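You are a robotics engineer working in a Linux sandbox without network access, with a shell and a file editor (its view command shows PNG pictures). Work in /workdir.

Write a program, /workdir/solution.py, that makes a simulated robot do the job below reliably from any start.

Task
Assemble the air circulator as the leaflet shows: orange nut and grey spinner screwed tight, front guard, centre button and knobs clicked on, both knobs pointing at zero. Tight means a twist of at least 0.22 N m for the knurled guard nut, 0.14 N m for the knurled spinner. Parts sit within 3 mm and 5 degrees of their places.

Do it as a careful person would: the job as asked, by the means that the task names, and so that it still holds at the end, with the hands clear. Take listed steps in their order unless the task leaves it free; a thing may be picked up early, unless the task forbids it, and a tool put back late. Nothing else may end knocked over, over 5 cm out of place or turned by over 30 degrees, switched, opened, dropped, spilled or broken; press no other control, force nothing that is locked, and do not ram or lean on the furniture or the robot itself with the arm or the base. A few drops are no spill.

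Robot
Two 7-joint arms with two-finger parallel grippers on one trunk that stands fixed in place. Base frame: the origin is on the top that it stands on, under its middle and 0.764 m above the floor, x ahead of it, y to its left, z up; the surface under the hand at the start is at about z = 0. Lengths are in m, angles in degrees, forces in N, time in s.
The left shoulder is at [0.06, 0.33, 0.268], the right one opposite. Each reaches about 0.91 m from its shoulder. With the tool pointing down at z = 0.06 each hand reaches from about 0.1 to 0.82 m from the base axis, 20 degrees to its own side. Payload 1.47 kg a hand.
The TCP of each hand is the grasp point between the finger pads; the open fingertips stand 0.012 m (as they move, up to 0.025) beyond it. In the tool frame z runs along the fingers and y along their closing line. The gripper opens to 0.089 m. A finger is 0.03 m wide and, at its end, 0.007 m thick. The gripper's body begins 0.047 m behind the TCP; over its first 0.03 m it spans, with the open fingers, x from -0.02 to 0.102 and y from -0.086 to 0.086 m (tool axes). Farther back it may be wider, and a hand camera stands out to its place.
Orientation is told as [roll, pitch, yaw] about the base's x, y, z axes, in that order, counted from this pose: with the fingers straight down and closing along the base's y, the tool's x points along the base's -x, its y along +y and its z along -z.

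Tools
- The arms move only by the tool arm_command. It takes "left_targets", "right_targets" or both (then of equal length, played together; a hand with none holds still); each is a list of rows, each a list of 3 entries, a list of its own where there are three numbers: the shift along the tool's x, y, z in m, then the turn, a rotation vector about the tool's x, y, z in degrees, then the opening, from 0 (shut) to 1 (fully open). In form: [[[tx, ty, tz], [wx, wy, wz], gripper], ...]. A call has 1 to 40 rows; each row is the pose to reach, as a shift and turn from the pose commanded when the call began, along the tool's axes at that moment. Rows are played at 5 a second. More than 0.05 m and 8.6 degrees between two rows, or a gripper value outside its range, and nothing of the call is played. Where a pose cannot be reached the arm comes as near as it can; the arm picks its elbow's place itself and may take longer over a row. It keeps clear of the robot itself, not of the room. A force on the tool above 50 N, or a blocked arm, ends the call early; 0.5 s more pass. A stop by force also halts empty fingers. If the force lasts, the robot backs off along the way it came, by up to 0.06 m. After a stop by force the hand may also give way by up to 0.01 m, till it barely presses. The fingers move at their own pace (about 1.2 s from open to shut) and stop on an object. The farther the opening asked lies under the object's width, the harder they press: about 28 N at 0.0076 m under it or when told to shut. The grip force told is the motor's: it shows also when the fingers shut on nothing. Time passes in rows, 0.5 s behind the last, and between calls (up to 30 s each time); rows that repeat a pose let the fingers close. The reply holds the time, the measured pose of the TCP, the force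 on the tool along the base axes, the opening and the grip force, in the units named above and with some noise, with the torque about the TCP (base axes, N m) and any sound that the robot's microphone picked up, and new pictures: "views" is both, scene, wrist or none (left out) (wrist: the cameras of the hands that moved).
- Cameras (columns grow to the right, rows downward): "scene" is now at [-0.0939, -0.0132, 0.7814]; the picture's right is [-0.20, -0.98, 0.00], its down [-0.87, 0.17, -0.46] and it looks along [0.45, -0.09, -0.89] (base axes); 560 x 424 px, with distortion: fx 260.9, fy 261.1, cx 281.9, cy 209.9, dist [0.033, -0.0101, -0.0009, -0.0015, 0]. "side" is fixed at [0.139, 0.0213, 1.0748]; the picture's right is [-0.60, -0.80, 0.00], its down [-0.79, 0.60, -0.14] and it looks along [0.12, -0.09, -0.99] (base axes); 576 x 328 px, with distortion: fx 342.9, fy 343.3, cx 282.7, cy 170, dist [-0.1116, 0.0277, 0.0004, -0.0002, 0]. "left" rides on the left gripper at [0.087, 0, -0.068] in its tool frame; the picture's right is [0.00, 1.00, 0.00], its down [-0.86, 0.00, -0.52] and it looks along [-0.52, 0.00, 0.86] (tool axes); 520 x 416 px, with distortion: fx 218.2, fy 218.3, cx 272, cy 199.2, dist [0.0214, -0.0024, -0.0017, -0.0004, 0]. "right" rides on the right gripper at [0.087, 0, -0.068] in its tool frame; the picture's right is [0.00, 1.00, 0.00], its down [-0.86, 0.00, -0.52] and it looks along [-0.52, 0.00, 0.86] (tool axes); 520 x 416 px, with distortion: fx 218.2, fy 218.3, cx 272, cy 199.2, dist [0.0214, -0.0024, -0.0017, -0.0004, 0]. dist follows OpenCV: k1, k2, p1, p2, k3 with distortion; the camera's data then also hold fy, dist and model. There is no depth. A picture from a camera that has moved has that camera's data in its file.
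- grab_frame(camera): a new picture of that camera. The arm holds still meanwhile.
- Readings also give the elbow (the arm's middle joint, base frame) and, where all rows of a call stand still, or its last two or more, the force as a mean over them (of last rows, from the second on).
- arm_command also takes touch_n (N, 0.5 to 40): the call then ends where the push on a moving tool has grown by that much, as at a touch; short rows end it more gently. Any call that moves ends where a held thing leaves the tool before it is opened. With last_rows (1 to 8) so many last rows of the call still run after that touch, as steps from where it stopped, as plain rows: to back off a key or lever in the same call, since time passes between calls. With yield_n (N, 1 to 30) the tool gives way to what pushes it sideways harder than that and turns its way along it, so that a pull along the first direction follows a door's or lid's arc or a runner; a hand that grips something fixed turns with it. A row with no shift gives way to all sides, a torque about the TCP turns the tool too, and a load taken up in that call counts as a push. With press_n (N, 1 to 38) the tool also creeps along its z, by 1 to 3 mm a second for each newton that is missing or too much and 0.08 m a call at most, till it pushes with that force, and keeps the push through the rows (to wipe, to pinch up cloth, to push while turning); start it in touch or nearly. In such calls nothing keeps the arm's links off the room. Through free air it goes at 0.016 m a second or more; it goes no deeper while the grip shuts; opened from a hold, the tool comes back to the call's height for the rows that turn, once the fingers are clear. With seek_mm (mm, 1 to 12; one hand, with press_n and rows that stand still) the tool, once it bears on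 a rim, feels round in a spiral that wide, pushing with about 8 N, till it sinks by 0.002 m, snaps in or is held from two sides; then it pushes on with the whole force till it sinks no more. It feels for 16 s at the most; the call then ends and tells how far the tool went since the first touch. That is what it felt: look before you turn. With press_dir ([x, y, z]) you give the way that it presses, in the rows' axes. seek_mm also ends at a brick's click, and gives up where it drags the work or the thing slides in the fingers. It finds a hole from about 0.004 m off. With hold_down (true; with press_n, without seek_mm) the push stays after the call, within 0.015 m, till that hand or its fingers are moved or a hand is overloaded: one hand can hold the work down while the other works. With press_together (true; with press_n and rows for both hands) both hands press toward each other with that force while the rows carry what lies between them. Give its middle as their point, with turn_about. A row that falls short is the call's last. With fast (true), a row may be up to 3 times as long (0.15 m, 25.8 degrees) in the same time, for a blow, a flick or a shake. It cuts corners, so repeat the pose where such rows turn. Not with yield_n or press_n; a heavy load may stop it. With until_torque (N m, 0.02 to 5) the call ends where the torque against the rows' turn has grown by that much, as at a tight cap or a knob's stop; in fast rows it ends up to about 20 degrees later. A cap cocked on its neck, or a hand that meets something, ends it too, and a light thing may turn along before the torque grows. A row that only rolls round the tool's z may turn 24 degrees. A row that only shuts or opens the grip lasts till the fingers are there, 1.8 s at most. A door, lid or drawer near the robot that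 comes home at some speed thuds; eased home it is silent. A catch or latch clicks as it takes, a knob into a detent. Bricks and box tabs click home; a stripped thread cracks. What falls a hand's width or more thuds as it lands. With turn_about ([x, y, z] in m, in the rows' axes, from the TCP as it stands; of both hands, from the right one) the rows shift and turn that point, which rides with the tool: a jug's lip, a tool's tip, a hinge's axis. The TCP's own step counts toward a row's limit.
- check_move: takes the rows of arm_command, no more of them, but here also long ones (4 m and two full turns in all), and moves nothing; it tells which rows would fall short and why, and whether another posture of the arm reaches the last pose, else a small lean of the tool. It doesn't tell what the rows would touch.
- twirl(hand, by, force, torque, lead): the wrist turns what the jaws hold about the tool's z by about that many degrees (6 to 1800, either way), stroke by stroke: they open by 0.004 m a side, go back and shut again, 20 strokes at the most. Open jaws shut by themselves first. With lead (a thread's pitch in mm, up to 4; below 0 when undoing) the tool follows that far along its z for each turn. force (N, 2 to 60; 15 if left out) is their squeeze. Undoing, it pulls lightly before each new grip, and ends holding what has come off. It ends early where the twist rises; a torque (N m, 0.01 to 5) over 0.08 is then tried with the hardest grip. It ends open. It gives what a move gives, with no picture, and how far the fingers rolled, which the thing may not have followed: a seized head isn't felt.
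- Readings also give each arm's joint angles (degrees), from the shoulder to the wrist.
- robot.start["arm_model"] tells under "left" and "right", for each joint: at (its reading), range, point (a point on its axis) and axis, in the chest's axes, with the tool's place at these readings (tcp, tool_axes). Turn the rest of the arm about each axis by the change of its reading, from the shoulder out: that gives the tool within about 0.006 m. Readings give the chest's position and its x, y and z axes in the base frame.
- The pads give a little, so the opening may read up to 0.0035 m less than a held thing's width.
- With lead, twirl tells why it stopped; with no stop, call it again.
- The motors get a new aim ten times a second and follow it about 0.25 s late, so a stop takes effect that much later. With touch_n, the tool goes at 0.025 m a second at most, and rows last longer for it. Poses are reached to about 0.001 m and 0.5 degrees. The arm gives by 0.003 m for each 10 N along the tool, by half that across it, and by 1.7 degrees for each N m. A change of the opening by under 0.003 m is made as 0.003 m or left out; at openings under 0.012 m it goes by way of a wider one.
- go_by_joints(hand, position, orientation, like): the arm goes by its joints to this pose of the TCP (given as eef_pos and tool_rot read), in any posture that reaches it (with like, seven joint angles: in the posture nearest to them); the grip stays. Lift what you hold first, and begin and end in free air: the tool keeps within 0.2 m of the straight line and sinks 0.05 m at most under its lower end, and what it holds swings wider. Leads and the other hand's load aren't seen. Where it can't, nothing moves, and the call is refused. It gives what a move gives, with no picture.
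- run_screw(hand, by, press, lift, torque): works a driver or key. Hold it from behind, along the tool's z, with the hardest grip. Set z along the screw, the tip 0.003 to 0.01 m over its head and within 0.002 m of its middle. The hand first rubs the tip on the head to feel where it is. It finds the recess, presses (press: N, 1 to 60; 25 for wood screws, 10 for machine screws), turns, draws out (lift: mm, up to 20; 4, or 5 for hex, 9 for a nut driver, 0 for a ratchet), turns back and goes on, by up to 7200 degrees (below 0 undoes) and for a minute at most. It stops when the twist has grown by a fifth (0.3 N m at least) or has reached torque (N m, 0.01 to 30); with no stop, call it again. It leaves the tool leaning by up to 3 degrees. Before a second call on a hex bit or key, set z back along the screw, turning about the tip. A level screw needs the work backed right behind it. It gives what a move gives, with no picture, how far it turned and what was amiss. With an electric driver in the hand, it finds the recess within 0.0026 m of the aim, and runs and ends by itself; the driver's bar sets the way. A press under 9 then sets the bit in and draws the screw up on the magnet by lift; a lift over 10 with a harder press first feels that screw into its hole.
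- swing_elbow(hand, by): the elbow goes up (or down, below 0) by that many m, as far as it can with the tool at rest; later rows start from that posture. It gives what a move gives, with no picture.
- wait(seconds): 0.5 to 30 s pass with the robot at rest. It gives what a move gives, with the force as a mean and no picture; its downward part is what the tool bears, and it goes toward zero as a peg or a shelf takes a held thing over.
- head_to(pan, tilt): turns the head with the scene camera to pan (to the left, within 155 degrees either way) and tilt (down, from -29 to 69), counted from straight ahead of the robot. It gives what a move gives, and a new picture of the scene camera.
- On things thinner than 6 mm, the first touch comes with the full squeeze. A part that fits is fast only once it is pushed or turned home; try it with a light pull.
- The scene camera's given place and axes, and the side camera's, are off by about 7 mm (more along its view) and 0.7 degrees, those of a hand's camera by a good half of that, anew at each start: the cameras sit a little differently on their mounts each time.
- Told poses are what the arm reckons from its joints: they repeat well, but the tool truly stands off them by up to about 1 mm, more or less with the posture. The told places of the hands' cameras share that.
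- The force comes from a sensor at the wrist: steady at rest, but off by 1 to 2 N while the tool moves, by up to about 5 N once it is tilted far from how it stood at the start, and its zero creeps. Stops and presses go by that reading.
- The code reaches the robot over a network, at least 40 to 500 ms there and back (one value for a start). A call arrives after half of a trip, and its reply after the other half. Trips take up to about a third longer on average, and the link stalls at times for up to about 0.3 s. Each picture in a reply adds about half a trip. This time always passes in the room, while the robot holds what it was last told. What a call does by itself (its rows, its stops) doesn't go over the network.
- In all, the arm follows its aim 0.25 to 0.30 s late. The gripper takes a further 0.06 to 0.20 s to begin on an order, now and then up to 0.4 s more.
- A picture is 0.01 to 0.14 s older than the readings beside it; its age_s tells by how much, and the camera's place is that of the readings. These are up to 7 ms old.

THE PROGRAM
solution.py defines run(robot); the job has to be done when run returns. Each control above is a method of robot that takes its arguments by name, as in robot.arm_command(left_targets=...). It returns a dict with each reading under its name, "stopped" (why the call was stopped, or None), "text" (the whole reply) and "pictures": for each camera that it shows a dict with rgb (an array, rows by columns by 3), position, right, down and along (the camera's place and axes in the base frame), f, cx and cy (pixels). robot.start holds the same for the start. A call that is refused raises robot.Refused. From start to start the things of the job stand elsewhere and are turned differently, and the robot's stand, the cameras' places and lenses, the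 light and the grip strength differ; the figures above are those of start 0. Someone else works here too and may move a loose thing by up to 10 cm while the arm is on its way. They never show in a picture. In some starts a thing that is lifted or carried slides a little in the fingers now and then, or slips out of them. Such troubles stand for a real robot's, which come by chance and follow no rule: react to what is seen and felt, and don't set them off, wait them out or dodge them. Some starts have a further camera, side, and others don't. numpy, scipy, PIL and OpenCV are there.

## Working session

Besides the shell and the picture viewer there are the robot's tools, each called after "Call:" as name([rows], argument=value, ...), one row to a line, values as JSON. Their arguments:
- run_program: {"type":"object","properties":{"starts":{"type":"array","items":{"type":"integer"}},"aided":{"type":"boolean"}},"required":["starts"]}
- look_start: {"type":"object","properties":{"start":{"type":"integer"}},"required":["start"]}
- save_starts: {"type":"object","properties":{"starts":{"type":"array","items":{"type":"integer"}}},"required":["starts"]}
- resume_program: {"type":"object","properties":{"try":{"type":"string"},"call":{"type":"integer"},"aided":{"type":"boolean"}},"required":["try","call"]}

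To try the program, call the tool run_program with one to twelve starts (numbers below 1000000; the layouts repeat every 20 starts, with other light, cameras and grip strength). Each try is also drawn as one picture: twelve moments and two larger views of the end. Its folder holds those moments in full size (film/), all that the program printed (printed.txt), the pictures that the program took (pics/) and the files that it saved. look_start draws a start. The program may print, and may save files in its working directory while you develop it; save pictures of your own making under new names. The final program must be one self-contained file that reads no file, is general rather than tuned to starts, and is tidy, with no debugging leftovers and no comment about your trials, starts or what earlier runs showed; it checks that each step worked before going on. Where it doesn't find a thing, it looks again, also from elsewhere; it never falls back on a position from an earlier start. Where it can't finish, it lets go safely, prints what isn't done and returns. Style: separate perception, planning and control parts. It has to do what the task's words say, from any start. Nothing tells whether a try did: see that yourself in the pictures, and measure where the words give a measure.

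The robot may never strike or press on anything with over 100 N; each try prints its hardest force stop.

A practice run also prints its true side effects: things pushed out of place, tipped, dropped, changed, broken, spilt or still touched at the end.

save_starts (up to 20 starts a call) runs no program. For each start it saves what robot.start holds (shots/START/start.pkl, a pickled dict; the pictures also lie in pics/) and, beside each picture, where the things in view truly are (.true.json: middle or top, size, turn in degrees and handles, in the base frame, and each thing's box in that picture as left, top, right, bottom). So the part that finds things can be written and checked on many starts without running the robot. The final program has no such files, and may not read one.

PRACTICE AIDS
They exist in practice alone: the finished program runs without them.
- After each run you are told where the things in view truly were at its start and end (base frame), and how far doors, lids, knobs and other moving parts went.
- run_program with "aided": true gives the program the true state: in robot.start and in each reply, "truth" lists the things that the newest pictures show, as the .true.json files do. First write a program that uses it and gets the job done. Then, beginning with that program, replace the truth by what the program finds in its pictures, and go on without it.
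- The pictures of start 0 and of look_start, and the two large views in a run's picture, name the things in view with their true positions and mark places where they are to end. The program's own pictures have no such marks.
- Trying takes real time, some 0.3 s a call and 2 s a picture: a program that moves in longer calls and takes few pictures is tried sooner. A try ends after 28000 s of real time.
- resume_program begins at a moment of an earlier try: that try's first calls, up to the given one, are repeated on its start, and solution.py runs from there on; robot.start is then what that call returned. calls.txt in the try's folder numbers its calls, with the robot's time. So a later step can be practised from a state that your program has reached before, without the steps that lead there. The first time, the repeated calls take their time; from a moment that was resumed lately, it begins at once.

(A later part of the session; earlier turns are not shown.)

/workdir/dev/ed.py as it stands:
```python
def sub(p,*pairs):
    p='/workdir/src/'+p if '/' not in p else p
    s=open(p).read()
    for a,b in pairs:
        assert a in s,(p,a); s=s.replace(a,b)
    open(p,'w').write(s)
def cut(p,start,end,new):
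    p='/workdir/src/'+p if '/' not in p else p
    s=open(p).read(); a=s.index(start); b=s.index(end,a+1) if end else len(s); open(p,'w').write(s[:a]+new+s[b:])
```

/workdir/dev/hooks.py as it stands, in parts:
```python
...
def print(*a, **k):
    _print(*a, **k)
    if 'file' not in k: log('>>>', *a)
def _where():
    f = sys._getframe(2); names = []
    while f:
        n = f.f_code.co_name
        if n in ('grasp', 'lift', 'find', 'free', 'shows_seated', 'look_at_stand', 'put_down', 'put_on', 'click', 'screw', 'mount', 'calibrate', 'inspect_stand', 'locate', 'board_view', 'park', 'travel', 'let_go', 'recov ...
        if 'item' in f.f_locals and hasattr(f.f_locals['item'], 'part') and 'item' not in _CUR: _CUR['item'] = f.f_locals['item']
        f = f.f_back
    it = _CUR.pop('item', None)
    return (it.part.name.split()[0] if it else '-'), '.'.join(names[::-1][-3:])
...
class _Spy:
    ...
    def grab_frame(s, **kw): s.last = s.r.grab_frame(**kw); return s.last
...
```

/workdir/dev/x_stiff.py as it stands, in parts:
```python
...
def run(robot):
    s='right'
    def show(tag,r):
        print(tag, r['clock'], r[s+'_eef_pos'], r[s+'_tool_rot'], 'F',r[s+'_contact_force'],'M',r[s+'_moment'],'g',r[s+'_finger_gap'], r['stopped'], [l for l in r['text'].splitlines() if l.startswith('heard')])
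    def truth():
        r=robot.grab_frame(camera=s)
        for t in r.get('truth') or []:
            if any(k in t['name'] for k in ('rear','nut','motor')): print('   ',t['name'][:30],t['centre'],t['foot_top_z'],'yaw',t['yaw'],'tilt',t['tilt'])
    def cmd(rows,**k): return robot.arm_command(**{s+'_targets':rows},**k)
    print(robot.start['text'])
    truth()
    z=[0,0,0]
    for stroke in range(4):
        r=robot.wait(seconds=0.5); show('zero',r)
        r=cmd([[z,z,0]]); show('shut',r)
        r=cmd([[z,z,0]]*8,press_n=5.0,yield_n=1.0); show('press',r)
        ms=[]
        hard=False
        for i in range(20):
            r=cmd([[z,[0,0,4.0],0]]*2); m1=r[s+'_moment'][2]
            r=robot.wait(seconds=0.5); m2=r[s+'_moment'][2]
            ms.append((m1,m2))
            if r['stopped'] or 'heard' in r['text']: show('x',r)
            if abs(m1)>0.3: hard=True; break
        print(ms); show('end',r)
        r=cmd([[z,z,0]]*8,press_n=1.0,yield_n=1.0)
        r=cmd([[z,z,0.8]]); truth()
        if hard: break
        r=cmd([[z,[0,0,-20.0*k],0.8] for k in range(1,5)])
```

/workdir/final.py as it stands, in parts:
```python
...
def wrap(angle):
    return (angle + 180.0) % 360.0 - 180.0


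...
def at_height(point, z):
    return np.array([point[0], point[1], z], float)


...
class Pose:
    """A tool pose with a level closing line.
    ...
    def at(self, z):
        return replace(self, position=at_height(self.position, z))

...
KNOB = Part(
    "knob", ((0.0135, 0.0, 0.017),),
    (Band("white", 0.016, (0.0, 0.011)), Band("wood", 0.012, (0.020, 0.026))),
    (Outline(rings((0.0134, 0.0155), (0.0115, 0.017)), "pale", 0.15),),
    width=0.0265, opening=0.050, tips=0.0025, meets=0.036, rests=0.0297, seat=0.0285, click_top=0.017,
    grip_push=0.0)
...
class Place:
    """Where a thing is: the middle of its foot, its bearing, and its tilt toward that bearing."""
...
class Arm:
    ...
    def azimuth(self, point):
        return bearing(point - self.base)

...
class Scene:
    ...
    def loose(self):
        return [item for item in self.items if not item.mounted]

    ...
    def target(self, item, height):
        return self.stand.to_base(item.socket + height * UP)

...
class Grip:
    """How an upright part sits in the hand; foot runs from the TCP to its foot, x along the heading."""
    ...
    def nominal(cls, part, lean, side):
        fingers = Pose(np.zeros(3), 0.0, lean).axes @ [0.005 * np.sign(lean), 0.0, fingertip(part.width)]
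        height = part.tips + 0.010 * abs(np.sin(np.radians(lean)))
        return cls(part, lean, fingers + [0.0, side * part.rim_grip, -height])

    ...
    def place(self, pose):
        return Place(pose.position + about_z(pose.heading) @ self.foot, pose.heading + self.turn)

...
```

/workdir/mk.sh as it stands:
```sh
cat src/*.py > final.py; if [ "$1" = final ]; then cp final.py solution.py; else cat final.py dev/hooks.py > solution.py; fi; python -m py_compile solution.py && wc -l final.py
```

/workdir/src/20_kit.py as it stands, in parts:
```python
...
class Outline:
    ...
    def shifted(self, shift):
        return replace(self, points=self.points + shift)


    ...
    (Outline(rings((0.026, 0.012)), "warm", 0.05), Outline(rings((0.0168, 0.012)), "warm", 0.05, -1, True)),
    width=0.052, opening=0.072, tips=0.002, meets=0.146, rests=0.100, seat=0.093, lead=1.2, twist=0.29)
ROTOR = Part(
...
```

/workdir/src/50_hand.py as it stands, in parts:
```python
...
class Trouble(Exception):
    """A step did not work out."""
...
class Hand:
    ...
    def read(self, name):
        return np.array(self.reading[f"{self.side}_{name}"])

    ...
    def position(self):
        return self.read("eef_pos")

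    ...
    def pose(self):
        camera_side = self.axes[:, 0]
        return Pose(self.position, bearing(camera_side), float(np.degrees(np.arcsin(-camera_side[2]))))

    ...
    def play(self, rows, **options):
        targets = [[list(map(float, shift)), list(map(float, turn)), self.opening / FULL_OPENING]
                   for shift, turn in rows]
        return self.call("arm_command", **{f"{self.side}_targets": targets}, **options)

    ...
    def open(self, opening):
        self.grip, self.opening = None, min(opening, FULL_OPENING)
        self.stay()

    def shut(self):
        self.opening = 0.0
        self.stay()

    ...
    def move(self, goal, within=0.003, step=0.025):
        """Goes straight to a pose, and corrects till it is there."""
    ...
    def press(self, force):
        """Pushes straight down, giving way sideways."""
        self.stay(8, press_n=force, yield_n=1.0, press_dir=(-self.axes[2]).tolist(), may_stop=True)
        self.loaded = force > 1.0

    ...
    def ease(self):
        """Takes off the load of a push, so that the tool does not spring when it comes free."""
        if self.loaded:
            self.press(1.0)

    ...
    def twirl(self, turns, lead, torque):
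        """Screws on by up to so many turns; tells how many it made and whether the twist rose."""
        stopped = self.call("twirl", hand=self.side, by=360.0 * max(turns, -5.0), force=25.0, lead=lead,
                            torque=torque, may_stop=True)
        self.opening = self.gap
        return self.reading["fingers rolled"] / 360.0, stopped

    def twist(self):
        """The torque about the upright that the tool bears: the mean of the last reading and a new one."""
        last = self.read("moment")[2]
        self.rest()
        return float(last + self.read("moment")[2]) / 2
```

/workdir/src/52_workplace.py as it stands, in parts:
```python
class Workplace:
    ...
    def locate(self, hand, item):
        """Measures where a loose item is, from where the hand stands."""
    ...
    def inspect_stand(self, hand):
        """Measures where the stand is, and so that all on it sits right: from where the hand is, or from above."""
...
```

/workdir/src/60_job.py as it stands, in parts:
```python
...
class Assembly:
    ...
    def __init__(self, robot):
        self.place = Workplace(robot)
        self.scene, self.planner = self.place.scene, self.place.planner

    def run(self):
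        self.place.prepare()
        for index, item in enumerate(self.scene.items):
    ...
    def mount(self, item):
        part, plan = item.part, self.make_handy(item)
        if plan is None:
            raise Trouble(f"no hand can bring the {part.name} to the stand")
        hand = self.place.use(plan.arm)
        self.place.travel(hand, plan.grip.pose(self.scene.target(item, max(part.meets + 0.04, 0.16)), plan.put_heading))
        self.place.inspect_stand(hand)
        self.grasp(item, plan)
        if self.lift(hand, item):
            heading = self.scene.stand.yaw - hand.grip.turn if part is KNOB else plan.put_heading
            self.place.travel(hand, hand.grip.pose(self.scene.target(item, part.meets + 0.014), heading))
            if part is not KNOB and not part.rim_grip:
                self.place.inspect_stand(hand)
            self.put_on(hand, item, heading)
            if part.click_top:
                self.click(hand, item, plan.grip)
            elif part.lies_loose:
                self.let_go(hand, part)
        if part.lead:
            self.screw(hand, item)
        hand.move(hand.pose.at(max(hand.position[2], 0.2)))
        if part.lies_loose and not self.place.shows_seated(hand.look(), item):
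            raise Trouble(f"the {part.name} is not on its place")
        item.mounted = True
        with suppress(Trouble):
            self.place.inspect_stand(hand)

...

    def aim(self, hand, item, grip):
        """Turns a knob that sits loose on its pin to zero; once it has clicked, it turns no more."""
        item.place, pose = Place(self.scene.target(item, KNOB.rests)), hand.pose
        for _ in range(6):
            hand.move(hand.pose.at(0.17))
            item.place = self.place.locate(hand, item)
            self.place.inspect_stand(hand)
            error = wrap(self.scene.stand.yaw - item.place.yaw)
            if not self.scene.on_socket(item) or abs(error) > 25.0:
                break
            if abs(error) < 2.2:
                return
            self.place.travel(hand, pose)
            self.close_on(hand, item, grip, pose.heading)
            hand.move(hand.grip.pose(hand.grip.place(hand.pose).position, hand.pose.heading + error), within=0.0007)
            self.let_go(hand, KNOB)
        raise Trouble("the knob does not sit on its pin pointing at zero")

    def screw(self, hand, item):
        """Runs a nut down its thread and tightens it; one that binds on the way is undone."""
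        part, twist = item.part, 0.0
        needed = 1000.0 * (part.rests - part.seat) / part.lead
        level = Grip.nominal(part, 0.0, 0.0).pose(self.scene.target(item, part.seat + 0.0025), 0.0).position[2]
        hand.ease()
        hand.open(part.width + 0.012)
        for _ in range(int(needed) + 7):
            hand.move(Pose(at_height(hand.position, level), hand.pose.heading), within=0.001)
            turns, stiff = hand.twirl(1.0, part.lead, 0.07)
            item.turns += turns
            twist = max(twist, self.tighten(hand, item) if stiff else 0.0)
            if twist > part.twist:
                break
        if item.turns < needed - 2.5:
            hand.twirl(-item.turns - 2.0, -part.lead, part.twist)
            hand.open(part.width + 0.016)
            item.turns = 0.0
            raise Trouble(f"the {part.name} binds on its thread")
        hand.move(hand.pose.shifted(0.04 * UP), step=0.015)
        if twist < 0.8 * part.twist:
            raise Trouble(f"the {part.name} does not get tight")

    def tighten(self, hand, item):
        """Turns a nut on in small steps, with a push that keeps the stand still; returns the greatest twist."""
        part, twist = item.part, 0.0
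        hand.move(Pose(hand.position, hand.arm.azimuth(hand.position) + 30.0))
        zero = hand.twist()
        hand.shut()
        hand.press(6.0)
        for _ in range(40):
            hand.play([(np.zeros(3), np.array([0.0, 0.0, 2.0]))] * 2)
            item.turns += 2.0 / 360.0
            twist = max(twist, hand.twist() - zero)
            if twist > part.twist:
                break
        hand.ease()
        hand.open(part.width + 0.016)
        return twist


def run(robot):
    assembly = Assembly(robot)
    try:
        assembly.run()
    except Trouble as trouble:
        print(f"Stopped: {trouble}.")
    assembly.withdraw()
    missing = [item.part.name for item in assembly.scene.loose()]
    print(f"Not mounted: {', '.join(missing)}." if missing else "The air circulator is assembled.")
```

View /workdir/v/a.png

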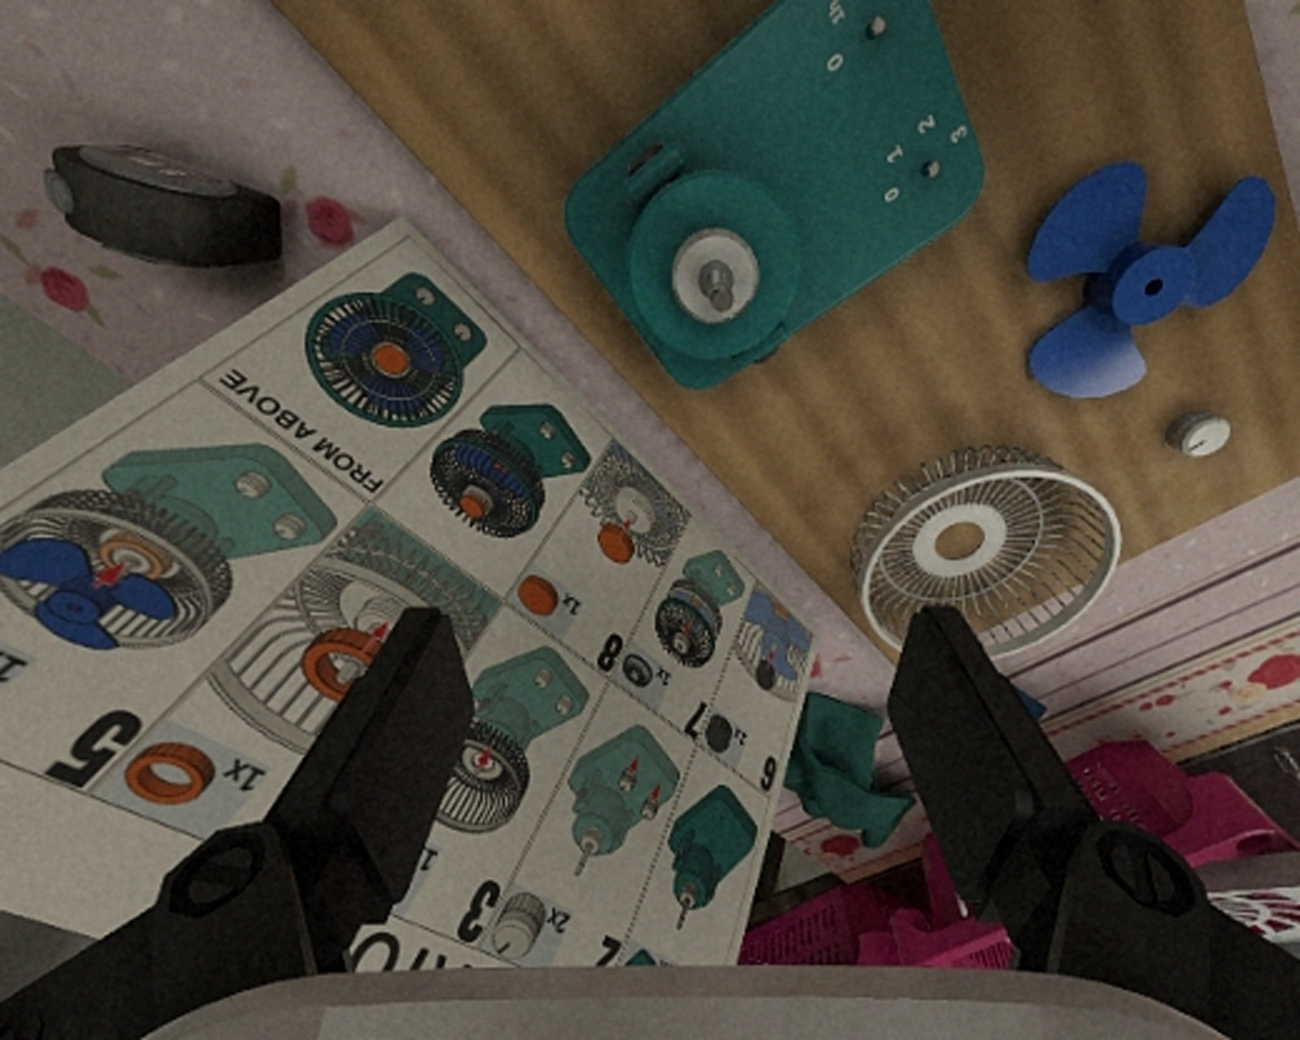

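```bash
cd /workdir && grep -n 'spinner:.*\(tighten\|screw\)' runs/038_start60/log.txt | tail -14 | cut -c1-150; grep -n 'guard:.*\(tighten\|screw\)' runs/038_start90/log.txt | tail -12 | cut -c1-150; cat > dev/x_tight.py <<'E'
import numpy as np
def run(robot):
    s='SIDE'; z=[0,0,0]
    def cmd(rows,**k): return robot.arm_command(**{s+'_targets':rows},**k)
    def truth():
        r=robot.grab_frame(camera=s)
        return [(t['yaw']) for k in ('NAME','motor') for t in r.get('truth') or [] if k in t['name']]
    zero=np.mean([robot.wait(seconds=0.5)[s+'_moment'][2] for _ in range(4)])
    print('zero',zero,truth())
    cmd([[z,z,0]])
    out=[]
    for a in [0.7]*14+[-0.7]*34:
        cmd([[z,[0,0,a],0]]*2); m=robot.wait(seconds=0.5)[s+'_moment'][2]-zero
        out.append(f'{m:.2f}{truth()}'.replace('.0,',',').replace('.0]',']').replace(' ',''))
    print(' '.join(out))
    cmd([[z,z,0.8]])
E
```

```text
512: 937.6 r spinner:mount.screw.tighten wait  [ 0.309  -0.1075  0.1761] h70.4 l-0.1 F[1.4 0.3 4.8] Mz0.13 g0.03 q3 10
513: 938.6 r spinner:mount.screw.tighten arm_co2  [ 0.309  -0.1075  0.1761] h68.4 l-0.2 F[1.3 0.2 4.6] Mz0.15 g0.03 q3 10
514: 939.8 r spinner:mount.screw.tighten wait  [ 0.309  -0.1075  0.1761] h68.4 l-0.2 F[1.3 0.2 4.5] Mz0.15 g0.03 q3 10
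515: 940.8 r spinner:mount.screw.tighten arm_co2  [ 0.309  -0.1074  0.1761] h66.2 l-0.0 F[1.6 0.3 4.9] Mz0.12 g0.03 q3 11
516: 941.9 r spinner:mount.screw.tighten wait  [ 0.309  -0.1074  0.1761] h66.2 l-0.0 F[1.3 0.2 4.9] Mz0.11 g0.03 q3 11
517: 943.0 r spinner:mount.screw.tighten arm_co2  [ 0.309  -0.1075  0.176 ] h64.1 l-0.1 F[0.9 0.7 4.7] Mz0.19 g0.03 q3 11
518: 944.1 r spinner:mount.screw.tighten wait  [ 0.309  -0.1075  0.176 ] h64.1 l-0.1 F[0.8 0.7 4.7] Mz0.19 g0.03 q3 11
519: 945.2 r spinner:mount.screw.tighten arm_co2  [ 0.309  -0.1075  0.176 ] h62.6 l-0.1 F[0.5 0.7 4.6] Mz0.2 g0.03 q3 11
520: 946.3 r spinner:mount.screw.tighten wait  [ 0.309  -0.1075  0.176 ] h62.5 l-0.1 F[0.4 0.8 4.6] Mz0.18 g0.03 q3 11
521: 947.4 r spinner:mount.screw.tighten arm_co2  [ 0.309  -0.1075  0.176 ] h60.2 l-0.2 F[0.9 0.5 4.6] Mz0.2 g0.03 q3 12
522: 948.5 r spinner:mount.screw.tighten wait  [ 0.309  -0.1075  0.176 ] h60.2 l-0.2 F[1.  0.5 4.6] Mz0.2 g0.03 q3 12
523: 950.8 r spinner:tighten.ease.press arm_co8 1.0 [ 0.309  -0.1075  0.176 ] h60.3 l-0.0 F[1.  0.6 0. ] Mz0.0 g0.03 q3 12
524: 952.0 r spinner:mount.screw.tighten arm_co1  [ 0.3089 -0.1075  0.1759] h60.3 l-0.0 F[ 0.6  0.2 -0.6] Mz0.0 g0.0461 q3 12
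525: 953.3 r spinner:mount.screw arm_co3  [ 0.309  -0.1083  0.2157] h60.3 l-0.1 F[ 0.4  0.1 -0.5] Mz-0.01 g0.0461 q3 11
399: 637.9 r guard:mount.screw twirl  [ 0.3514 -0.1698  0.1282] h-2.6 l0.4 F[0.6 0.  0.3] Mz0.0 g0.0756 q3 23 fingers rolled: 40.0 strokes: 2 stopped:
400: 640.1 r guard:mount.screw.tighten arm_co8  [ 0.3514 -0.1697  0.1279] h58.9 l0.0 F[ 0.1 -0.1  0.5] Mz0.0 g0.0756 q3 13
401: 641.2 r guard:mount.screw.tighten wait  [ 0.3514 -0.1695  0.128 ] h58.7 l-0.0 F[ 0.1 -0.1  0.5] Mz-0.01 g0.0756 q3 13
402: 643.2 r guard:mount.screw.tighten arm_co1  [ 0.3516 -0.1696  0.1281] h58.7 l-0.0 F[ 0.1 -0.1  0.8] Mz0.03 g0.0504 q3 13
403: 645.4 r guard:screw.tighten.press arm_co8 6.0 [ 0.3516 -0.1695  0.128 ] h58.7 l0.3 F[-0.8 -1.8  6.6] Mz0.07 g0.0504 q3 13
404: 646.4 r guard:mount.screw.tighten arm_co2  [ 0.3516 -0.1695  0.128 ] h57.1 l0.3 F[-1.1  0.2  6.6] Mz0.28 g0.0504 q3 13
405: 647.5 r guard:mount.screw.tighten wait  [ 0.3516 -0.1695  0.128 ] h57.0 l0.3 F[-0.5  0.6  5.9] Mz0.24 g0.0504 q3 14
406: 648.5 r guard:mount.screw.tighten arm_co2  [ 0.3516 -0.1695  0.128 ] h55.4 l0.3 F[-0.9 -2.6  6.9] Mz0.32 g0.0504 q3 14
407: 649.6 r guard:mount.screw.tighten wait  [ 0.3516 -0.1695  0.128 ] h55.3 l0.4 F[-0.6 -2.3  6.5] Mz0.33 g0.0504 q3 14
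408: 651.8 r guard:tighten.ease.press arm_co8 1.0 [ 0.3514 -0.1699  0.1279] h55.0 l0.4 F[-0.7 -0.5  3.3] Mz-0.08 g0.0504 q3 14
409: 653.0 r guard:mount.screw.tighten arm_co1  [ 0.3516 -0.1701  0.127 ] h55.0 l0.4 F[ 0.2 -0.3  0.4] Mz0.0 g0.0676 q3 14
410: 654.2 r guard:mount.screw arm_co3  [ 0.3516 -0.1697  0.1675] h55.0 l0.3 F[0.3 0.2 0.1] Mz0.01 g0.0676 q3 13
```

```bash
cd /workdir && for s in 60 63 73 75 81 85 86 88 90 92 97 99; do echo -n "$s sp: "; grep 'spinner:mount.screw.tighten wait' runs/038_start$s/log.txt | grep -o 'Mz[-0-9.]*' | tr -d 'Mz' | tr '\n' ' '; echo -n " | nut: "; grep 'guard:mount.screw.tighten wait' runs/038_start$s/log.txt | grep -o 'Mz[-0-9.]*' | tr -d 'Mz' | tr '\n' ' '; echo; done; grep ' 952.0 s' runs/038_start60/calls.txt; grep ' 653.0 s' runs/038_start90/calls.txt; sed 's/SIDE/right/; s/NAME/spinner/' dev/x_tight.py > solution.py
```

```text
60 sp: -0.01 0.13 0.15 0.11 0.19 0.18 0.2  | nut: 0.0 0.16 0.23 0.31 
63 sp: -0.01 0.1 0.11 0.09 0.13 0.15 0.13 0.16 0.04 0.08 0.12 0.08 0.14 0.15  | nut: 0.0 0.08 0.11 0.22 0.29 
73 sp: -0.03 0.08 0.1 0.1 0.11 0.16 0.1 0.01 -0.04 0.19  | nut: -0.01 0.12 0.11 0.24 0.36 
75 sp: 0.02 0.03 0.08 0.16 0.18 0.23  | nut: 0.01 0.21 0.27 0.33 
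81 sp: 0.0 0.09 0.04 0.12 0.07 0.16 0.11 0.2 0.12 0.13 0.11 0.09 0.31  | nut: 0.0 0.12 0.23 0.35 
85 sp: 0.04 0.12 0.17 0.13 0.2 0.19 0.17 0.17 0.27  | nut: 0.01 0.11 0.24 0.24 0.28 0.36 
86 sp: 0.0 0.12 0.15 0.17 0.18 0.19 0.22  | nut: 0.0 0.12 0.22 0.21 0.37 
88 sp: 0.03 0.13 0.11 0.09 0.06 0.15 0.26  | nut: 0.02 0.13 0.2 0.22 0.29 0.33 
90 sp: 0.0 0.17 0.17 0.19 0.21  | nut: 0.0 0.03 0.04 -0.02 0.02 -0.01 0.02 0.0 0.04 -0.01 0.04 0.03 -0.03 -0.01 -0.03 -0.03 -0.03 -0.01 0.01 0.03 0.04 0.02 0.0 0.04 -0.03 0.0 0.05 0.04 0.0 -0.01 0.03 0.04 0.04 0.04 0.04 0.03 0.04 0.04 0.04 0.04 0.04 -0.01 0.24 0.33 
92 sp: -0.02 0.11 0.06 0.1 0.16 0.14 0.14 0.16 0.13 0.05 0.15 0.18  | nut: -0.01 0.11 0.16 0.26 0.21 0.33 
97 sp: 0.01 0.13 0.1 0.09 0.14 0.24  | nut: 0.02 0.15 0.23 0.29 0.26 0.32 
99 sp: 0.01 0.13 0.11 0.16 0.18 0.22  | nut: -0.01 0.07 0.17 0.15 0.28 
464 952.0 s arm_command
368 653.0 s arm_command
```

```bash
cd /workdir && grep 'spinner:mount.screw.tighten arm_co1' runs/038_start63/log.txt | tail -1 | cut -c1-120; T=$(grep 'spinner:mount.screw.tighten arm_co1' runs/038_start63/log.txt | tail -1 | awk '{print $1}'); grep " $T s" runs/038_start63/calls.txt; cat > dev/x_tight.py <<'E'
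import numpy as np
def run(robot):
    s='SIDE'; z=[0,0,0]
    def cmd(rows,**k): return robot.arm_command(**{s+'_targets':rows},**k)
    def truth():
        r=robot.grab_frame(camera=s)
        return [int(t['yaw']) for k in ('NAME','motor') for t in r.get('truth') or [] if k in t['name']]
    zero=np.mean([robot.wait(seconds=0.5)[s+'_moment'][2] for _ in range(4)])
    print('zero',zero,truth())
    cmd([[z,z,0]]); cmd([[z,z,0]]*8,press_n=PRESS,yield_n=1.0)
    for k,a in enumerate(STEPS):
        r=cmd([[z,[0,0,a],0]]*2); m=[robot.wait(seconds=0.5)[s+'_moment'][2]-zero for _ in range(5)]
        print(k,'%.1f'%r[s+'_tool_rot'][2],' '.join('%.2f'%x for x in m),truth(),*[l for l in r['text'].splitlines() if l.startswith('heard')])
        if 'crack' in r['text']: break
    cmd([[z,z,0.8]])
E
sed 's/SIDE/right/; s/NAME/spinner/; s/PRESS/6.0/; s/STEPS/[1.5]*6+[4.0]*24/' dev/x_tight.py > solution.py
```

```text
 831.7 l spinner:mount.screw.tighten arm_co1  [0.448  0.1293 0.1753] h-23.0 l-0.0 F[-0.6  0.   0.4] Mz-0.01 g0.046 q3 13
386 831.7 s arm_command
```

```bash
cd /workdir && sed -i "s/s='right'/s='left'/" solution.py
```

```text
(no output)
```

Call:
resume_program(try="038_start63", call=386, aided=true)

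```text
start 63: the program ran to its end; ended at 1040 s after 218 calls; force stops 0; side effects: none; picture: runs/046_start63/film.png
truly, at the start (base frame, m): fan motor stand middle [0.44, 0.091, 0.082], turned -13.0 degrees; rear fan guard middle [0.412, 0.304, 0.032], turned -91.0 degrees; fan rotor middle [0.254, 0.195, 0.022], turned -91.0 degrees; knurled guard nut middle [0.347, -0.094, 0.015], turned -91.0 degrees; knurled spinner middle [0.252, -0.092, 0.019], turned -91.0 degrees; front fan guard middle [0.399, -0.24, 0.038], turned -91.0 degrees; centre button middle [0.246, -0.167, 0.017], turned -91.0 degrees; fan control knob middle [0.257, 0.323, 0.018], turned -91.0 degrees; fan control knob middle [0.244, -0.257, 0.018], turned -91.0 degrees; air circulator kit board middle [0.34, 0.031, 0.005], turned -91.0 degrees; air circulator leaflet middle [0.641, 0.094, 0.133], turned -89.0 degrees; rubber mallet middle [0.36, -0.45, 0.029], turned 6.0 degrees; tape measure middle [0.62, -0.175, 0.033], turned -60.0 degrees
truly, at the end (base frame, m): fan motor stand middle [0.432, 0.093, 0.082], turned -22.0 degrees; rear fan guard middle [0.446, 0.129, 0.122], turned -119.0 degrees; fan rotor middle [0.444, 0.125, 0.131], turned -81.0 degrees; knurled guard nut middle [0.446, 0.129, 0.108], turned -73.0 degrees; knurled spinner middle [0.446, 0.129, 0.154], turned -60.0 degrees; front fan guard middle [0.398, -0.241, 0.038], turned -91.0 degrees; centre button middle [0.245, -0.167, 0.017], turned -91.0 degrees; fan control knob middle [0.377, 0.042, 0.046], turned -22.0 degrees; fan control knob middle [0.434, 0.018, 0.046], turned -22.0 degrees; air circulator leaflet middle [0.641, 0.094, 0.133], turned -89.0 degrees; air circulator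 kit board middle [0.34, 0.031, 0.005], turned -91.0 degrees; right tool box catch middle [0.338, -0.627, 0.132], turned to 0.0 degrees (shut 0.0, open 100.0); tape measure middle [0.62, -0.175, 0.033], turned -60.0 degrees; blue cloth middle [0.5, 0.495, 0.012], its own corners [[0.455, 0.544, 0.003], [0.451, 0.534, 0.009], [0.435, 0.524, 0.009], [0.453, 0.542, 0.021]], 29% lying open; yellow t-shirt middle [0.076, -0.627, 0.011], its own corners (two of the hem, then the upper outer ends) [[0.186, -0.6, 0.013], [0.185, -0.675, 0.008], [0.106, -0.694, 0.009], [0.106, -0.564, 0.011]], the middle of its top edge [0.188, -0.623, 0.009], 29% lying open; tool box lid middle [0.45, -0.737, 0.166], turned to -0.0 degrees (shut 0.0, open 105.0)
truly, parts that move: spray bottle trigger turns from 0 (shut) to 20 (open) degrees: -0 at the start, -0 to -0 on the way, -0 at the end; right tool box catch turns from 0 (shut) to 100 (open) degrees: 0 at the start, 0 to 0 on the way, 0 at the end; left tool box catch turns from 0 (shut) to 100 (open) degrees: 0 at the start, 0 to 0 on the way, 0 at the end; tool box lid turns from 0 (shut) to 105 (open) degrees: -0 at the start, -0 to -0 on the way, -0 at the end
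zero -0.005 [-48, -14]
0 156.5 0.23 0.15 0.21 0.12 0.12 [-48, -14]
1 154.9 0.21 0.23 0.21 0.21 0.20 [-49, -14]
2 153.4 0.18 0.18 0.18 0.18 0.20 [-51, -14]
3 152.2 0.41 0.29 0.35 0.27 0.30 [-52, -14]
4 150.5 0.35 0.39 0.30 0.28 0.29 [-52, -14]
5 149.1 0.24 0.18 0.11 0.07 0.03 [-52, -14]
6 145.0 0.34 0.29 0.35 0.32 0.33 [-52, -14]
7 141.1 0.35 0.33 0.33 0.32 0.32 [-52, -14]
8 137.0 0.18 0.15 0.17 0.15 0.17 [-52, -14]
9 133.2 0.35 0.35 0.35 0.33 0.35 [-52, -14]
10 129.0 0.32 0.29 0.24 0.29 0.27 [-52, -14]
11 124.8 0.21 0.21 0.21 0.21 0.20 [-52, -14]
12 120.7 0.18 0.15 0.07 0.01 -0.06 [-52, -14]
13 116.6 0.15 0.12 0.12 0.12 0.12 [-52, -14]
14 112.8 0.12 -0.05 -0.08 -0.07 -0.07 [-52, -14]
15 108.8 0.18 0.17 0.14 0.12 0.08 [-52, -14]
16 105.3 0.42 0.43 0.40 0.35 0.33 [-52, -14]
17 100.9 0.21 0.14 0.15 0.15 0.15 [-52, -14]
18 97.2 0.30 0.29 0.29 0.27 0.28 [-52, -14]
19 93.3 0.35 0.33 0.32 0.33 0.30 [-52, -15]
20 89.0 0.35 0.35 0.34 0.34 0.34 [-52, -15]
21 84.8 0.36 0.29 0.27 0.28 0.26 [-52, -15]
22 81.0 0.29 0.24 0.23 0.24 0.21 [-52, -15]
23 76.8 0.21 0.18 0.18 0.18 0.18 [-52, -15]
24 72.7 0.17 0.10 0.06 0.06 0.06 [-52, -15]
25 68.8 0.18 0.10 0.03 0.03 0.03 [-52, -15]
26 64.6 0.10 0.06 -0.01 -0.01 -0.01 [-52, -15]
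27 60.6 0.21 0.14 0.07 0.03 -0.01 [-54, -17]
28 56.8 0.24 0.24 0.21 0.18 0.20 [-57, -19]
29 53.0 0.42 0.33 0.30 0.34 0.35 [-60, -22]
```

```bash
cd /workdir && cat > dev/x_tight2.py <<'E'
import numpy as np
def run(robot):
    s='SIDE'; z=[0,0,0]
    def cmd(rows,**k): return robot.arm_command(**{s+'_targets':rows},**k)
    def truth():
        r=robot.grab_frame(camera=s)
        y=[int(t['yaw']) for k in ('NAME','motor','rotor') for t in r.get('truth') or [] if k in t['name']]
        return y
    zero=np.mean([robot.wait(seconds=0.5)[s+'_moment'][2] for _ in range(4)])
    print('zero',zero,truth())
    cmd([[z,z,0]])
    for steps in ([-1.5]*20,[1.5]*30,[-1.5]*24):
        out=[]
        for a in steps:
            r=cmd([[z,[0,0,a],0]]*2); m=r[s+'_moment'][2]-zero; t=truth()
            out.append('%.0f:%.2f:%d'%(r[s+'_tool_rot'][2],m,t[0]-t[1])+('CRACK' if 'crack' in r['text'] else ''))
        print(' '.join(out),t,r[s+'_contact_force'])
    cmd([[z,z,0.8]])
E
sed 's/SIDE/left/; s/NAME/spinner/' dev/x_tight2.py > solution.py
```

```text
(no output)
```

Call:
resume_program(try="038_start63", call=386, aided=true)

```text
start 63: the program ran to its end; ended at 925 s after 155 calls; force stops 0; side effects: none; picture: runs/047_start63/film.png
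truly, at the start (base frame, m): fan motor stand middle [0.44, 0.091, 0.082], turned -13.0 degrees; rear fan guard middle [0.412, 0.304, 0.032], turned -91.0 degrees; fan rotor middle [0.254, 0.195, 0.022], turned -91.0 degrees; knurled guard nut middle [0.347, -0.094, 0.015], turned -91.0 degrees; knurled spinner middle [0.252, -0.092, 0.019], turned -91.0 degrees; front fan guard middle [0.399, -0.24, 0.038], turned -91.0 degrees; centre button middle [0.246, -0.167, 0.017], turned -91.0 degrees; fan control knob middle [0.257, 0.323, 0.018], turned -91.0 degrees; fan control knob middle [0.244, -0.257, 0.018], turned -91.0 degrees; air circulator kit board middle [0.34, 0.031, 0.005], turned -91.0 degrees; air circulator leaflet middle [0.641, 0.094, 0.133], turned -89.0 degrees; rubber mallet middle [0.36, -0.45, 0.029], turned 6.0 degrees; tape measure middle [0.62, -0.175, 0.033], turned -60.0 degrees
truly, at the end (base frame, m): fan motor stand middle [0.438, 0.092, 0.082], turned -17.0 degrees; rear fan guard middle [0.449, 0.129, 0.122], turned -114.0 degrees; fan rotor middle [0.447, 0.126, 0.131], turned -75.0 degrees; knurled guard nut middle [0.449, 0.129, 0.108], turned -67.0 degrees; knurled spinner middle [0.449, 0.129, 0.155], turned -25.0 degrees; front fan guard middle [0.399, -0.24, 0.038], turned -91.0 degrees; centre button middle [0.246, -0.167, 0.017], turned -91.0 degrees; fan control knob middle [0.389, 0.036, 0.046], turned -16.0 degrees; fan control knob middle [0.448, 0.018, 0.046], turned -17.0 degrees; air circulator leaflet middle [0.641, 0.094, 0.133], turned -89.0 degrees; air circulator kit board middle [0.34, 0.031, 0.005], turned -91.0 degrees; right tool box catch middle [0.338, -0.627, 0.132], turned to 0.0 degrees (shut 0.0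, open 100.0); tape measure middle [0.62, -0.175, 0.033], turned -60.0 degrees; blue cloth middle [0.5, 0.495, 0.012], its own corners [[0.455, 0.544, 0.003], [0.451, 0.534, 0.009], [0.435, 0.524, 0.009], [0.453, 0.542, 0.021]], 29% lying open; yellow t-shirt middle [0.076, -0.627, 0.011], its own corners (two of the hem, then the upper outer ends) [[0.186, -0.6, 0.013], [0.185, -0.675, 0.008], [0.106, -0.694, 0.009], [0.106, -0.564, 0.011]], the middle of its top edge [0.188, -0.623, 0.009], 29% lying open; tool box lid middle [0.45, -0.737, 0.166], turned to -0.0 degrees (shut 0.0, open 105.0)
truly, parts that move: right tool box catch turns from 0 (shut) to 100 (open) degrees: 0 at the start, 0 to 0 on the way, 0 at the end; tool box lid turns from 0 (shut) to 105 (open) degrees: -0 at the start, -0 to -0 on the way, -0 at the end
zero -0.0075 [-48, -14, -72]
158:-0.20:-33 160:-0.20:-31 161:-0.21:-30 163:-0.14:-29 164:-0.16:-27 166:-0.17:-26 167:-0.14:-25 169:-0.14:-24 170:-0.13:-22 172:-0.14:-21 174:-0.10:-19 175:-0.10:-18 176:-0.10:-17 178:-0.08:-15 179:-0.08:-14 -179:-0.05:-12 -178:-0.03:-11 -176:-0.02:-9 -174:-0.02:-7 -173:-0.02:-6 [-20, -14, -72] [-0.7, 0.1, 0.5]
-174:0.04:-7 -176:0.03:-9 -177:0.03:-10 -179:0.04:-12 180:0.05:-13 178:0.06:-15 177:0.09:-16 176:0.07:-17 174:0.04:-19 172:0.10:-20 171:0.13:-21 169:0.12:-23 168:0.14:-24 167:0.13:-25 165:0.15:-26 164:0.18:-28 162:0.16:-29 161:0.22:-30 159:0.19:-32 158:0.20:-33 156:0.17:-35 155:0.19:-36 153:0.23:-37 152:0.44:-38 151:0.50:-38 149:0.45:-38 148:0.39:-37 146:0.34:-37 144:0.33:-37 143:0.37:-37 [-54, -17, -75] [-0.5, 0.0, 0.7]
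144:-0.19:-37 145:-0.16:-37 146:-0.20:-37 148:-0.20:-36 149:-0.20:-35 151:-0.20:-33 152:-0.20:-32 154:-0.16:-31 155:-0.21:-30 157:-0.21:-28 158:-0.21:-27 160:-0.15:-26 161:-0.12:-24 163:-0.14:-23 164:-0.13:-22 166:-0.09:-20 167:-0.10:-19 169:-0.09:-18 170:-0.08:-16 172:-0.06:-15 174:-0.06:-13 175:-0.05:-12 176:-0.04:-10 178:-0.03:-8 [-25, -17, -75] [-0.5, 0.1, 0.5]
```

```bash
cd /workdir && grep 'guard:mount.screw.tighten arm_co1' runs/038_start63/log.txt | tail -1 | cut -c1-120; T=$(grep 'guard:mount.screw.tighten arm_co1' runs/038_start63/log.txt | tail -1 | awk '{print $1}'); grep " $T s" runs/038_start63/calls.txt; S=$(grep 'guard:mount.screw.tighten arm_co1' runs/038_start63/log.txt | tail -1 | awk '{print ($2=="l")?"left":"right"}'); sed "s/SIDE/$S/; s/NAME/nut/; s/,'rotor'/,'rear'/" dev/x_tight2.py > solution.py
```

```text
 584.1 l guard:mount.screw.tighten arm_co1  [0.4476 0.1291 0.1274] h-4.8 l-0.0 F[-0.3  0.1  0.7] Mz0.0 g0.0679 q3 13
283 584.1 s arm_command
```

Call:
resume_program(try="038_start63", call=283, aided=true)

```text
start 63: the program ran to its end; ended at 680 s after 155 calls; force stops 0; side effects: none; picture: runs/048_start63/film.png
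truly, at the start (base frame, m): fan motor stand middle [0.44, 0.091, 0.082], turned -13.0 degrees; rear fan guard middle [0.412, 0.304, 0.032], turned -91.0 degrees; fan rotor middle [0.254, 0.195, 0.022], turned -91.0 degrees; knurled guard nut middle [0.347, -0.094, 0.015], turned -91.0 degrees; knurled spinner middle [0.252, -0.092, 0.019], turned -91.0 degrees; front fan guard middle [0.399, -0.24, 0.038], turned -91.0 degrees; centre button middle [0.246, -0.167, 0.017], turned -91.0 degrees; fan control knob middle [0.257, 0.323, 0.018], turned -91.0 degrees; fan control knob middle [0.244, -0.257, 0.018], turned -91.0 degrees; air circulator kit board middle [0.34, 0.031, 0.005], turned -91.0 degrees; air circulator leaflet middle [0.641, 0.094, 0.133], turned -89.0 degrees; rubber mallet middle [0.36, -0.45, 0.029], turned 6.0 degrees; tape measure middle [0.62, -0.175, 0.033], turned -60.0 degrees
truly, at the end (base frame, m): fan motor stand middle [0.446, 0.092, 0.082], turned -6.0 degrees; rear fan guard middle [0.45, 0.13, 0.122], turned -103.0 degrees; fan rotor middle [0.254, 0.195, 0.022], turned -91.0 degrees; knurled guard nut middle [0.45, 0.13, 0.108], turned -41.0 degrees; knurled spinner middle [0.253, -0.092, 0.019], turned -91.0 degrees; front fan guard middle [0.399, -0.24, 0.038], turned -91.0 degrees; centre button middle [0.246, -0.167, 0.017], turned -91.0 degrees; fan control knob middle [0.407, 0.027, 0.046], turned -6.0 degrees; fan control knob middle [0.469, 0.021, 0.046], turned -6.0 degrees; air circulator kit board middle [0.34, 0.031, 0.005], turned -91.0 degrees; air circulator leaflet middle [0.641, 0.094, 0.133], turned -89.0 degrees; tape measure middle [0.62, -0.175, 0.033], turned -60.0 degrees; right tool box catch middle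 [0.338, -0.627, 0.132], turned to 0.0 degrees (shut 0.0, open 100.0); blue cloth middle [0.5, 0.495, 0.012], its own corners [[0.455, 0.544, 0.003], [0.451, 0.534, 0.009], [0.435, 0.524, 0.009], [0.453, 0.542, 0.021]], 29% lying open; yellow t-shirt middle [0.076, -0.627, 0.011], its own corners (two of the hem, then the upper outer ends) [[0.186, -0.6, 0.013], [0.185, -0.675, 0.008], [0.106, -0.694, 0.009], [0.106, -0.564, 0.011]], the middle of its top edge [0.188, -0.623, 0.009], 29% lying open; tool box lid middle [0.45, -0.737, 0.166], turned to -0.0 degrees (shut 0.0, open 105.0)
truly, parts that move: spray bottle trigger turns from 0 (shut) to 20 (open) degrees: -0 at the start, -0 to -0 on the way, -0 at the end; right tool box catch turns from 0 (shut) to 100 (open) degrees: 0 at the start, 0 to 0 on the way, 0 at the end; left tool box catch turns from 0 (shut) to 100 (open) degrees: 0 at the start, 0 to 0 on the way, 0 at the end; tool box lid turns from 0 (shut) to 105 (open) degrees: -0 at the start, -0 to -0 on the way, -0 at the end
zero -0.0075 [-65, -14, -111]
176:-0.25:-50 178:-0.26:-48 180:-0.05:-46 -179:-0.18:-45 -177:-0.01:-43 -176:-0.06:-42 -174:0.01:-40 -173:-0.02:-39 -171:-0.01:-37 -170:-0.02:-36 -168:-0.02:-34 -167:-0.02:-33 -165:-0.03:-31 -164:-0.03:-30 -162:-0.00:-28 -161:-0.03:-27 -159:-0.03:-25 -158:-0.03:-24 -156:-0.03:-22 -155:-0.02:-21 [-35, -14, -111] [-0.4, -0.6, 0.9]
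-156:0.03:-22 -158:0.02:-23 -159:0.02:-25 -161:0.04:-27 -162:0.04:-28 -164:0.03:-29 -165:0.02:-31 -166:0.03:-32 -168:0.03:-34 -170:0.05:-35 -171:0.04:-37 -173:0.03:-39 -174:0.03:-40 -176:0.05:-42 -177:-0.06:-43 -179:0.16:-44 -180:0.12:-46 179:0.03:-47 177:0.19:-48 176:0.36:-50 175:0.37:-51 173:0.44:-53 171:0.39:-54 170:0.46:-55 168:0.44:-55 167:0.41:-55 166:0.31:-55 164:0.10:-55 163:0.17:-55 161:0.23:-55 [-76, -21, -117] [-0.9, -0.2, 0.8]
162:-0.31:-55 163:-0.10:-55 164:-0.24:-54 166:-0.03:-54 168:-0.00:-53 169:0.10:-53 171:-0.16:-53 172:0.19:-53 174:-0.21:-52 175:-0.18:-52 177:-0.23:-52 178:-0.14:-51 179:-0.26:-50 -179:-0.16:-49 -178:-0.14:-48 -176:-0.17:-46 -174:-0.02:-45 -173:-0.04:-43 -171:-0.04:-41 -170:-0.04:-40 -168:-0.00:-39 -167:-0.03:-38 -165:-0.03:-37 -164:0.01:-35 [-41, -6, -103] [1.0, -1.2, 0.4]
```

```bash
cd /workdir && python - <<'E'
exec(open('dev/ed.py').read())
s=open('src/60_job.py').read()
a=s.index("    def screw(self, hand, item):"); b=s.index("\n\ndef run(robot):")
s=s[:a]+'''    def screw(self, hand, item):
        """Runs a nut down its thread and tightens it; one that binds on the way is undone."""
        part, tight = item.part, False
        needed = 1000.0 * (part.rests - part.seat) / part.lead
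        level = Grip.nominal(part, 0.0, 0.0).pose(self.scene.target(item, part.seat + 0.0025), 0.0).position[2]
        hand.ease()
        hand.open(part.width + 0.012)
        for _ in range(int(needed) + 7):
            hand.move(Pose(at_height(hand.position, level), hand.pose.heading), within=0.001)
            turns, stiff = hand.twirl(1.0, part.lead, 0.07)
            item.turns += turns
            tight = stiff and self.tighten(hand, item)
            if tight:
                break
        if item.turns < needed - 2.5:
            hand.twirl(-item.turns - 2.0, -part.lead, part.twist)
            hand.open(part.width + 0.016)
            item.turns = 0.0
            raise Trouble(f"the {part.name} binds on its thread")
        hand.move(hand.pose.shifted(0.04 * UP), step=0.015)
        if not tight:
            raise Trouble(f"the {part.name} does not get tight")

    def tighten(self, hand, item):
        """Turns a nut on in small steps, with a push that keeps the stand still; tells whether it got tight.

        It is tight at the full twist, or where it bears most of that again and again.
        """
        part, shares, tight = item.part, [], False
        hand.move(Pose(hand.position, hand.arm.azimuth(hand.position) + 30.0))
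        zero = hand.twist()
        hand.shut()
        hand.press(6.0)
        while not tight and len(shares) < 40:
            hand.play([(np.zeros(3), np.array([0.0, 0.0, 2.0]))] * 2)
            item.turns += 2.0 / 360.0
            shares.append((hand.twist() - zero) / part.twist)
            tight = shares[-1] > 1.0 or sum(share > 0.8 for share in shares) > 6
        hand.ease()
        hand.open(part.width + 0.016)
        return tight
'''+s[b:]
open('src/60_job.py','w').write(s)
sub('src/20_kit.py',("lead=1.2, twist=0.29","lead=1.2, twist=0.33"))
E
cat src/31_search.py | sed -n '/def pointer_bearing/,/^def \|^class /p'; cat src/30_view.py | head -120
```

```text
def pointer_bearing(view, position):
    """The bearing of the dark line on a knob's top, or None where none shows."""
    top = position + KNOB.height * UP
    face = around(top, 0.012).grid(0.0002)
    light = view.sample(view.map("light"), view.project(face))
    radius = np.linalg.norm(face - top, axis=2)
    darkness = (1.0 - light / np.median(light[radius < 0.009])) * (radius < 0.0112)
    inner = darkness * (radius < 0.008)
    if inner.max() < 0.2:
        return None
    blobs, _ = ndimage.label(darkness > 0.45 * inner.max())
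    line = blobs == blobs.flat[inner.argmax()]
    points, weights = (face[line] - top)[:, :2], darkness[line] - 0.4 * inner.max()
    outward = bearing(np.average(points, 0, weights))
    along = bearing(np.linalg.eigh(np.cov(points.T, aweights=weights))[1][:, 1])
    return outward + wrap(2 * (along - outward)) / 2


# ---------------------------------------------------------------------------------------------
# Perception
# ---------------------------------------------------------------------------------------------

def ramp(values, low, high):
    return np.clip((values - low) / (high - low), 0.0, 1.0)


class View:
    """A picture with its camera; colours are taken relative to the wood of the kit's board."""

    def __init__(self, picture, mount=np.zeros(6), wood=None):
        self.picture = picture
        self.rgb = picture["rgb"].astype(np.float32) + 1.0
        self.told_axes = Rotation.from_matrix(
            np.array([picture["right"], picture["down"], picture["along"]]).T).as_matrix()
        self.remount(mount)
        self.wood = self.wood_colour(wood)
        self.clear = np.ones(self.rgb.shape[:2], np.float32)
        self.maps = {}

    def remount(self, mount):
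        """Corrects the told place of the camera by a shift and a turn along its own axes."""
        self.origin = np.array(self.picture["position"]) + self.told_axes @ mount[:3]
        self.axes = self.told_axes @ Rotation.from_rotvec(mount[3:]).as_matrix()

    def wood_colour(self, known):
        pixels = cv2.blur(self.rgb, (3, 3))[::3, ::3].reshape(-1, 3)
        tint = np.log(pixels[:, [0, 2]] / pixels[:, [1]])
        woody = (np.abs(tint - (0.22, -0.45)) < (0.2, 0.22)).all(1) & (pixels[:, 1] > 40)
        if woody.mean() < 0.02:
            return np.array([130.0, 105.0, 70.0], np.float32) if known is None else known
        for _ in range(2):
            woody = (np.abs(tint - np.median(tint[woody], 0)) < 0.07).all(1) & (pixels[:, 1] > 40)
        return np.median(pixels[woody], 0)

    def hide(self, points):
        """Marks what lies behind the convex body with these corners as unseen."""
        corners = cv2.convexHull(self.project(points).round().astype(np.int32))
        cv2.fillConvexPoly(self.clear, corners, 0.0)
        cv2.polylines(self.clear, [corners], True, 0.0, 7)

    def project(self, points):
        local = (points - self.origin) @ self.axes
        depth = np.maximum(local[..., 2], 1e-3)
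        x, y = np.clip(local[..., 0] / depth, -2, 2), np.clip(local[..., 1] / depth, -2, 2)
        k1, k2, p1, p2, k3 = self.picture["dist"]
        r2 = x * x + y * y
        scale = 1 + r2 * (k1 + r2 * (k2 + r2 * k3))
        column = x * scale + 2 * p1 * x * y + p2 * (r2 + 2 * x * x)
        row = y * scale + p1 * (r2 + 2 * y * y) + 2 * p2 * x * y
        return np.stack([self.picture["f"] * column + self.picture["cx"],
                         self.picture["fy"] * row + self.picture["cy"]], -1)

    def pixel_size(self, point):
        return float((point - self.origin) @ self.axes[:, 2]) / self.picture["f"]

    def map(self, name):
        """A colour class (0 to 1), or a contrast that is linear in the colours."""
        if not self.maps:
            red, green, blue = np.moveaxis(cv2.GaussianBlur(self.rgb, (0, 0), 0.6) / self.wood, 2, 0)
            u, v, light = np.log(red / green) + 0.22, np.log(blue / green) - 0.33, np.log(green)
            grey = ramp(np.hypot(u, v), 0.24, 0.14)
            self.maps = {
                "wood": ramp(np.hypot(u - 0.22, v + 0.33), 0.24, 0.14),
                "teal": ramp(u, -0.15, -0.3) * ramp(v, 0.3, 0.18),
                "blue": ramp(v, 0.12, 0.25) * ramp(u, 0.1, 0.0),
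                "orange": ramp(u + 0.3 * v, 0.2, 0.3) * ramp(v, -0.03, -0.12),
                "white": grey * ramp(light, -0.05, 0.2),
                "dark": grey * ramp(light, 0.15, -0.1),
                "red": red, "light": green, "pale": blue, "cool": blue - red, "warm": 1.5 * red - green,
            }
        return self.maps[name]

    def sample(self, image, pixels, outside=0.0):
        return ndimage.map_coordinates(image, [pixels[..., 1], pixels[..., 0]], order=1, cval=outside)
```

```bash
cd /workdir && python - <<'E'
exec(open('dev/ed.py').read())
sub('src/60_job.py',
("""        self.scene, self.planner = self.place.scene, self.place.planner

    def run(self):""","""        self.scene, self.planner = self.place.scene, self.place.planner
        self.faults = []

    def run(self):"""),
("""        hand.move(hand.pose.at(max(hand.position[2], 0.2)))
        if part.lies_loose""","""        if part is KNOB and abs(self.pointer_error(hand, item)) > 5.0:
            self.faults.append("a knob is fast but does not point at zero")
        hand.move(hand.pose.at(max(hand.position[2], 0.2)))
        if part.lies_loose"""),
("""        item.place, pose = Place(self.scene.target(item, KNOB.rests)), hand.pose
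        for _ in range(6):
            hand.move(hand.pose.at(0.17))
            item.place = self.place.locate(hand, item)
            self.place.inspect_stand(hand)
            error = wrap(self.scene.stand.yaw - item.place.yaw)
""","""        item.place, pose = Place(self.scene.target(item, KNOB.rests)), hand.pose
        for _ in range(6):
            error = self.pointer_error(hand, item)
"""),
("""    def aim(self, hand, item, grip):
""","""    def pointer_error(self, hand, item):
        \"\"\"Looks at the knob under the hand; tells how far it would have to turn to point at zero.\"\"\"
        hand.move(hand.pose.at(0.17))
        item.place = self.place.locate(hand, item)
        self.place.inspect_stand(hand)
        return wrap(self.scene.stand.yaw - item.place.yaw)

    def aim(self, hand, item, grip):
"""),
("""    missing = [item.part.name for item in assembly.scene.loose()]
    print(f"Not mounted: {', '.join(missing)}." if missing else "The air circulator is assembled.")""",
"""    undone = assembly.faults + [f"the {item.part.name} is not mounted" for item in assembly.scene.loose()]
    print(f"Not done: {'; '.join(undone)}." if undone else "The air circulator is assembled.")"""))
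sub('dev/hooks.py',("'aim', 'close_on'","'aim', 'close_on', 'bear_on', 'pointer_error'"))
E
sh mk.sh && python -c "import ast;ast.parse(open('solution.py').read())" && cat lg.sh
```

```text
1566 final.py
# usage: lg.sh START [pattern] ; latest log of that start
D=$(ls -d runs/*_start$1 | sort | tail -1); echo $D
if [ -n "$2" ]; then grep -nE "$2" $D/log.txt | cut -c1-${3:-200}; else cut -c1-200 $D/log.txt; fi
```

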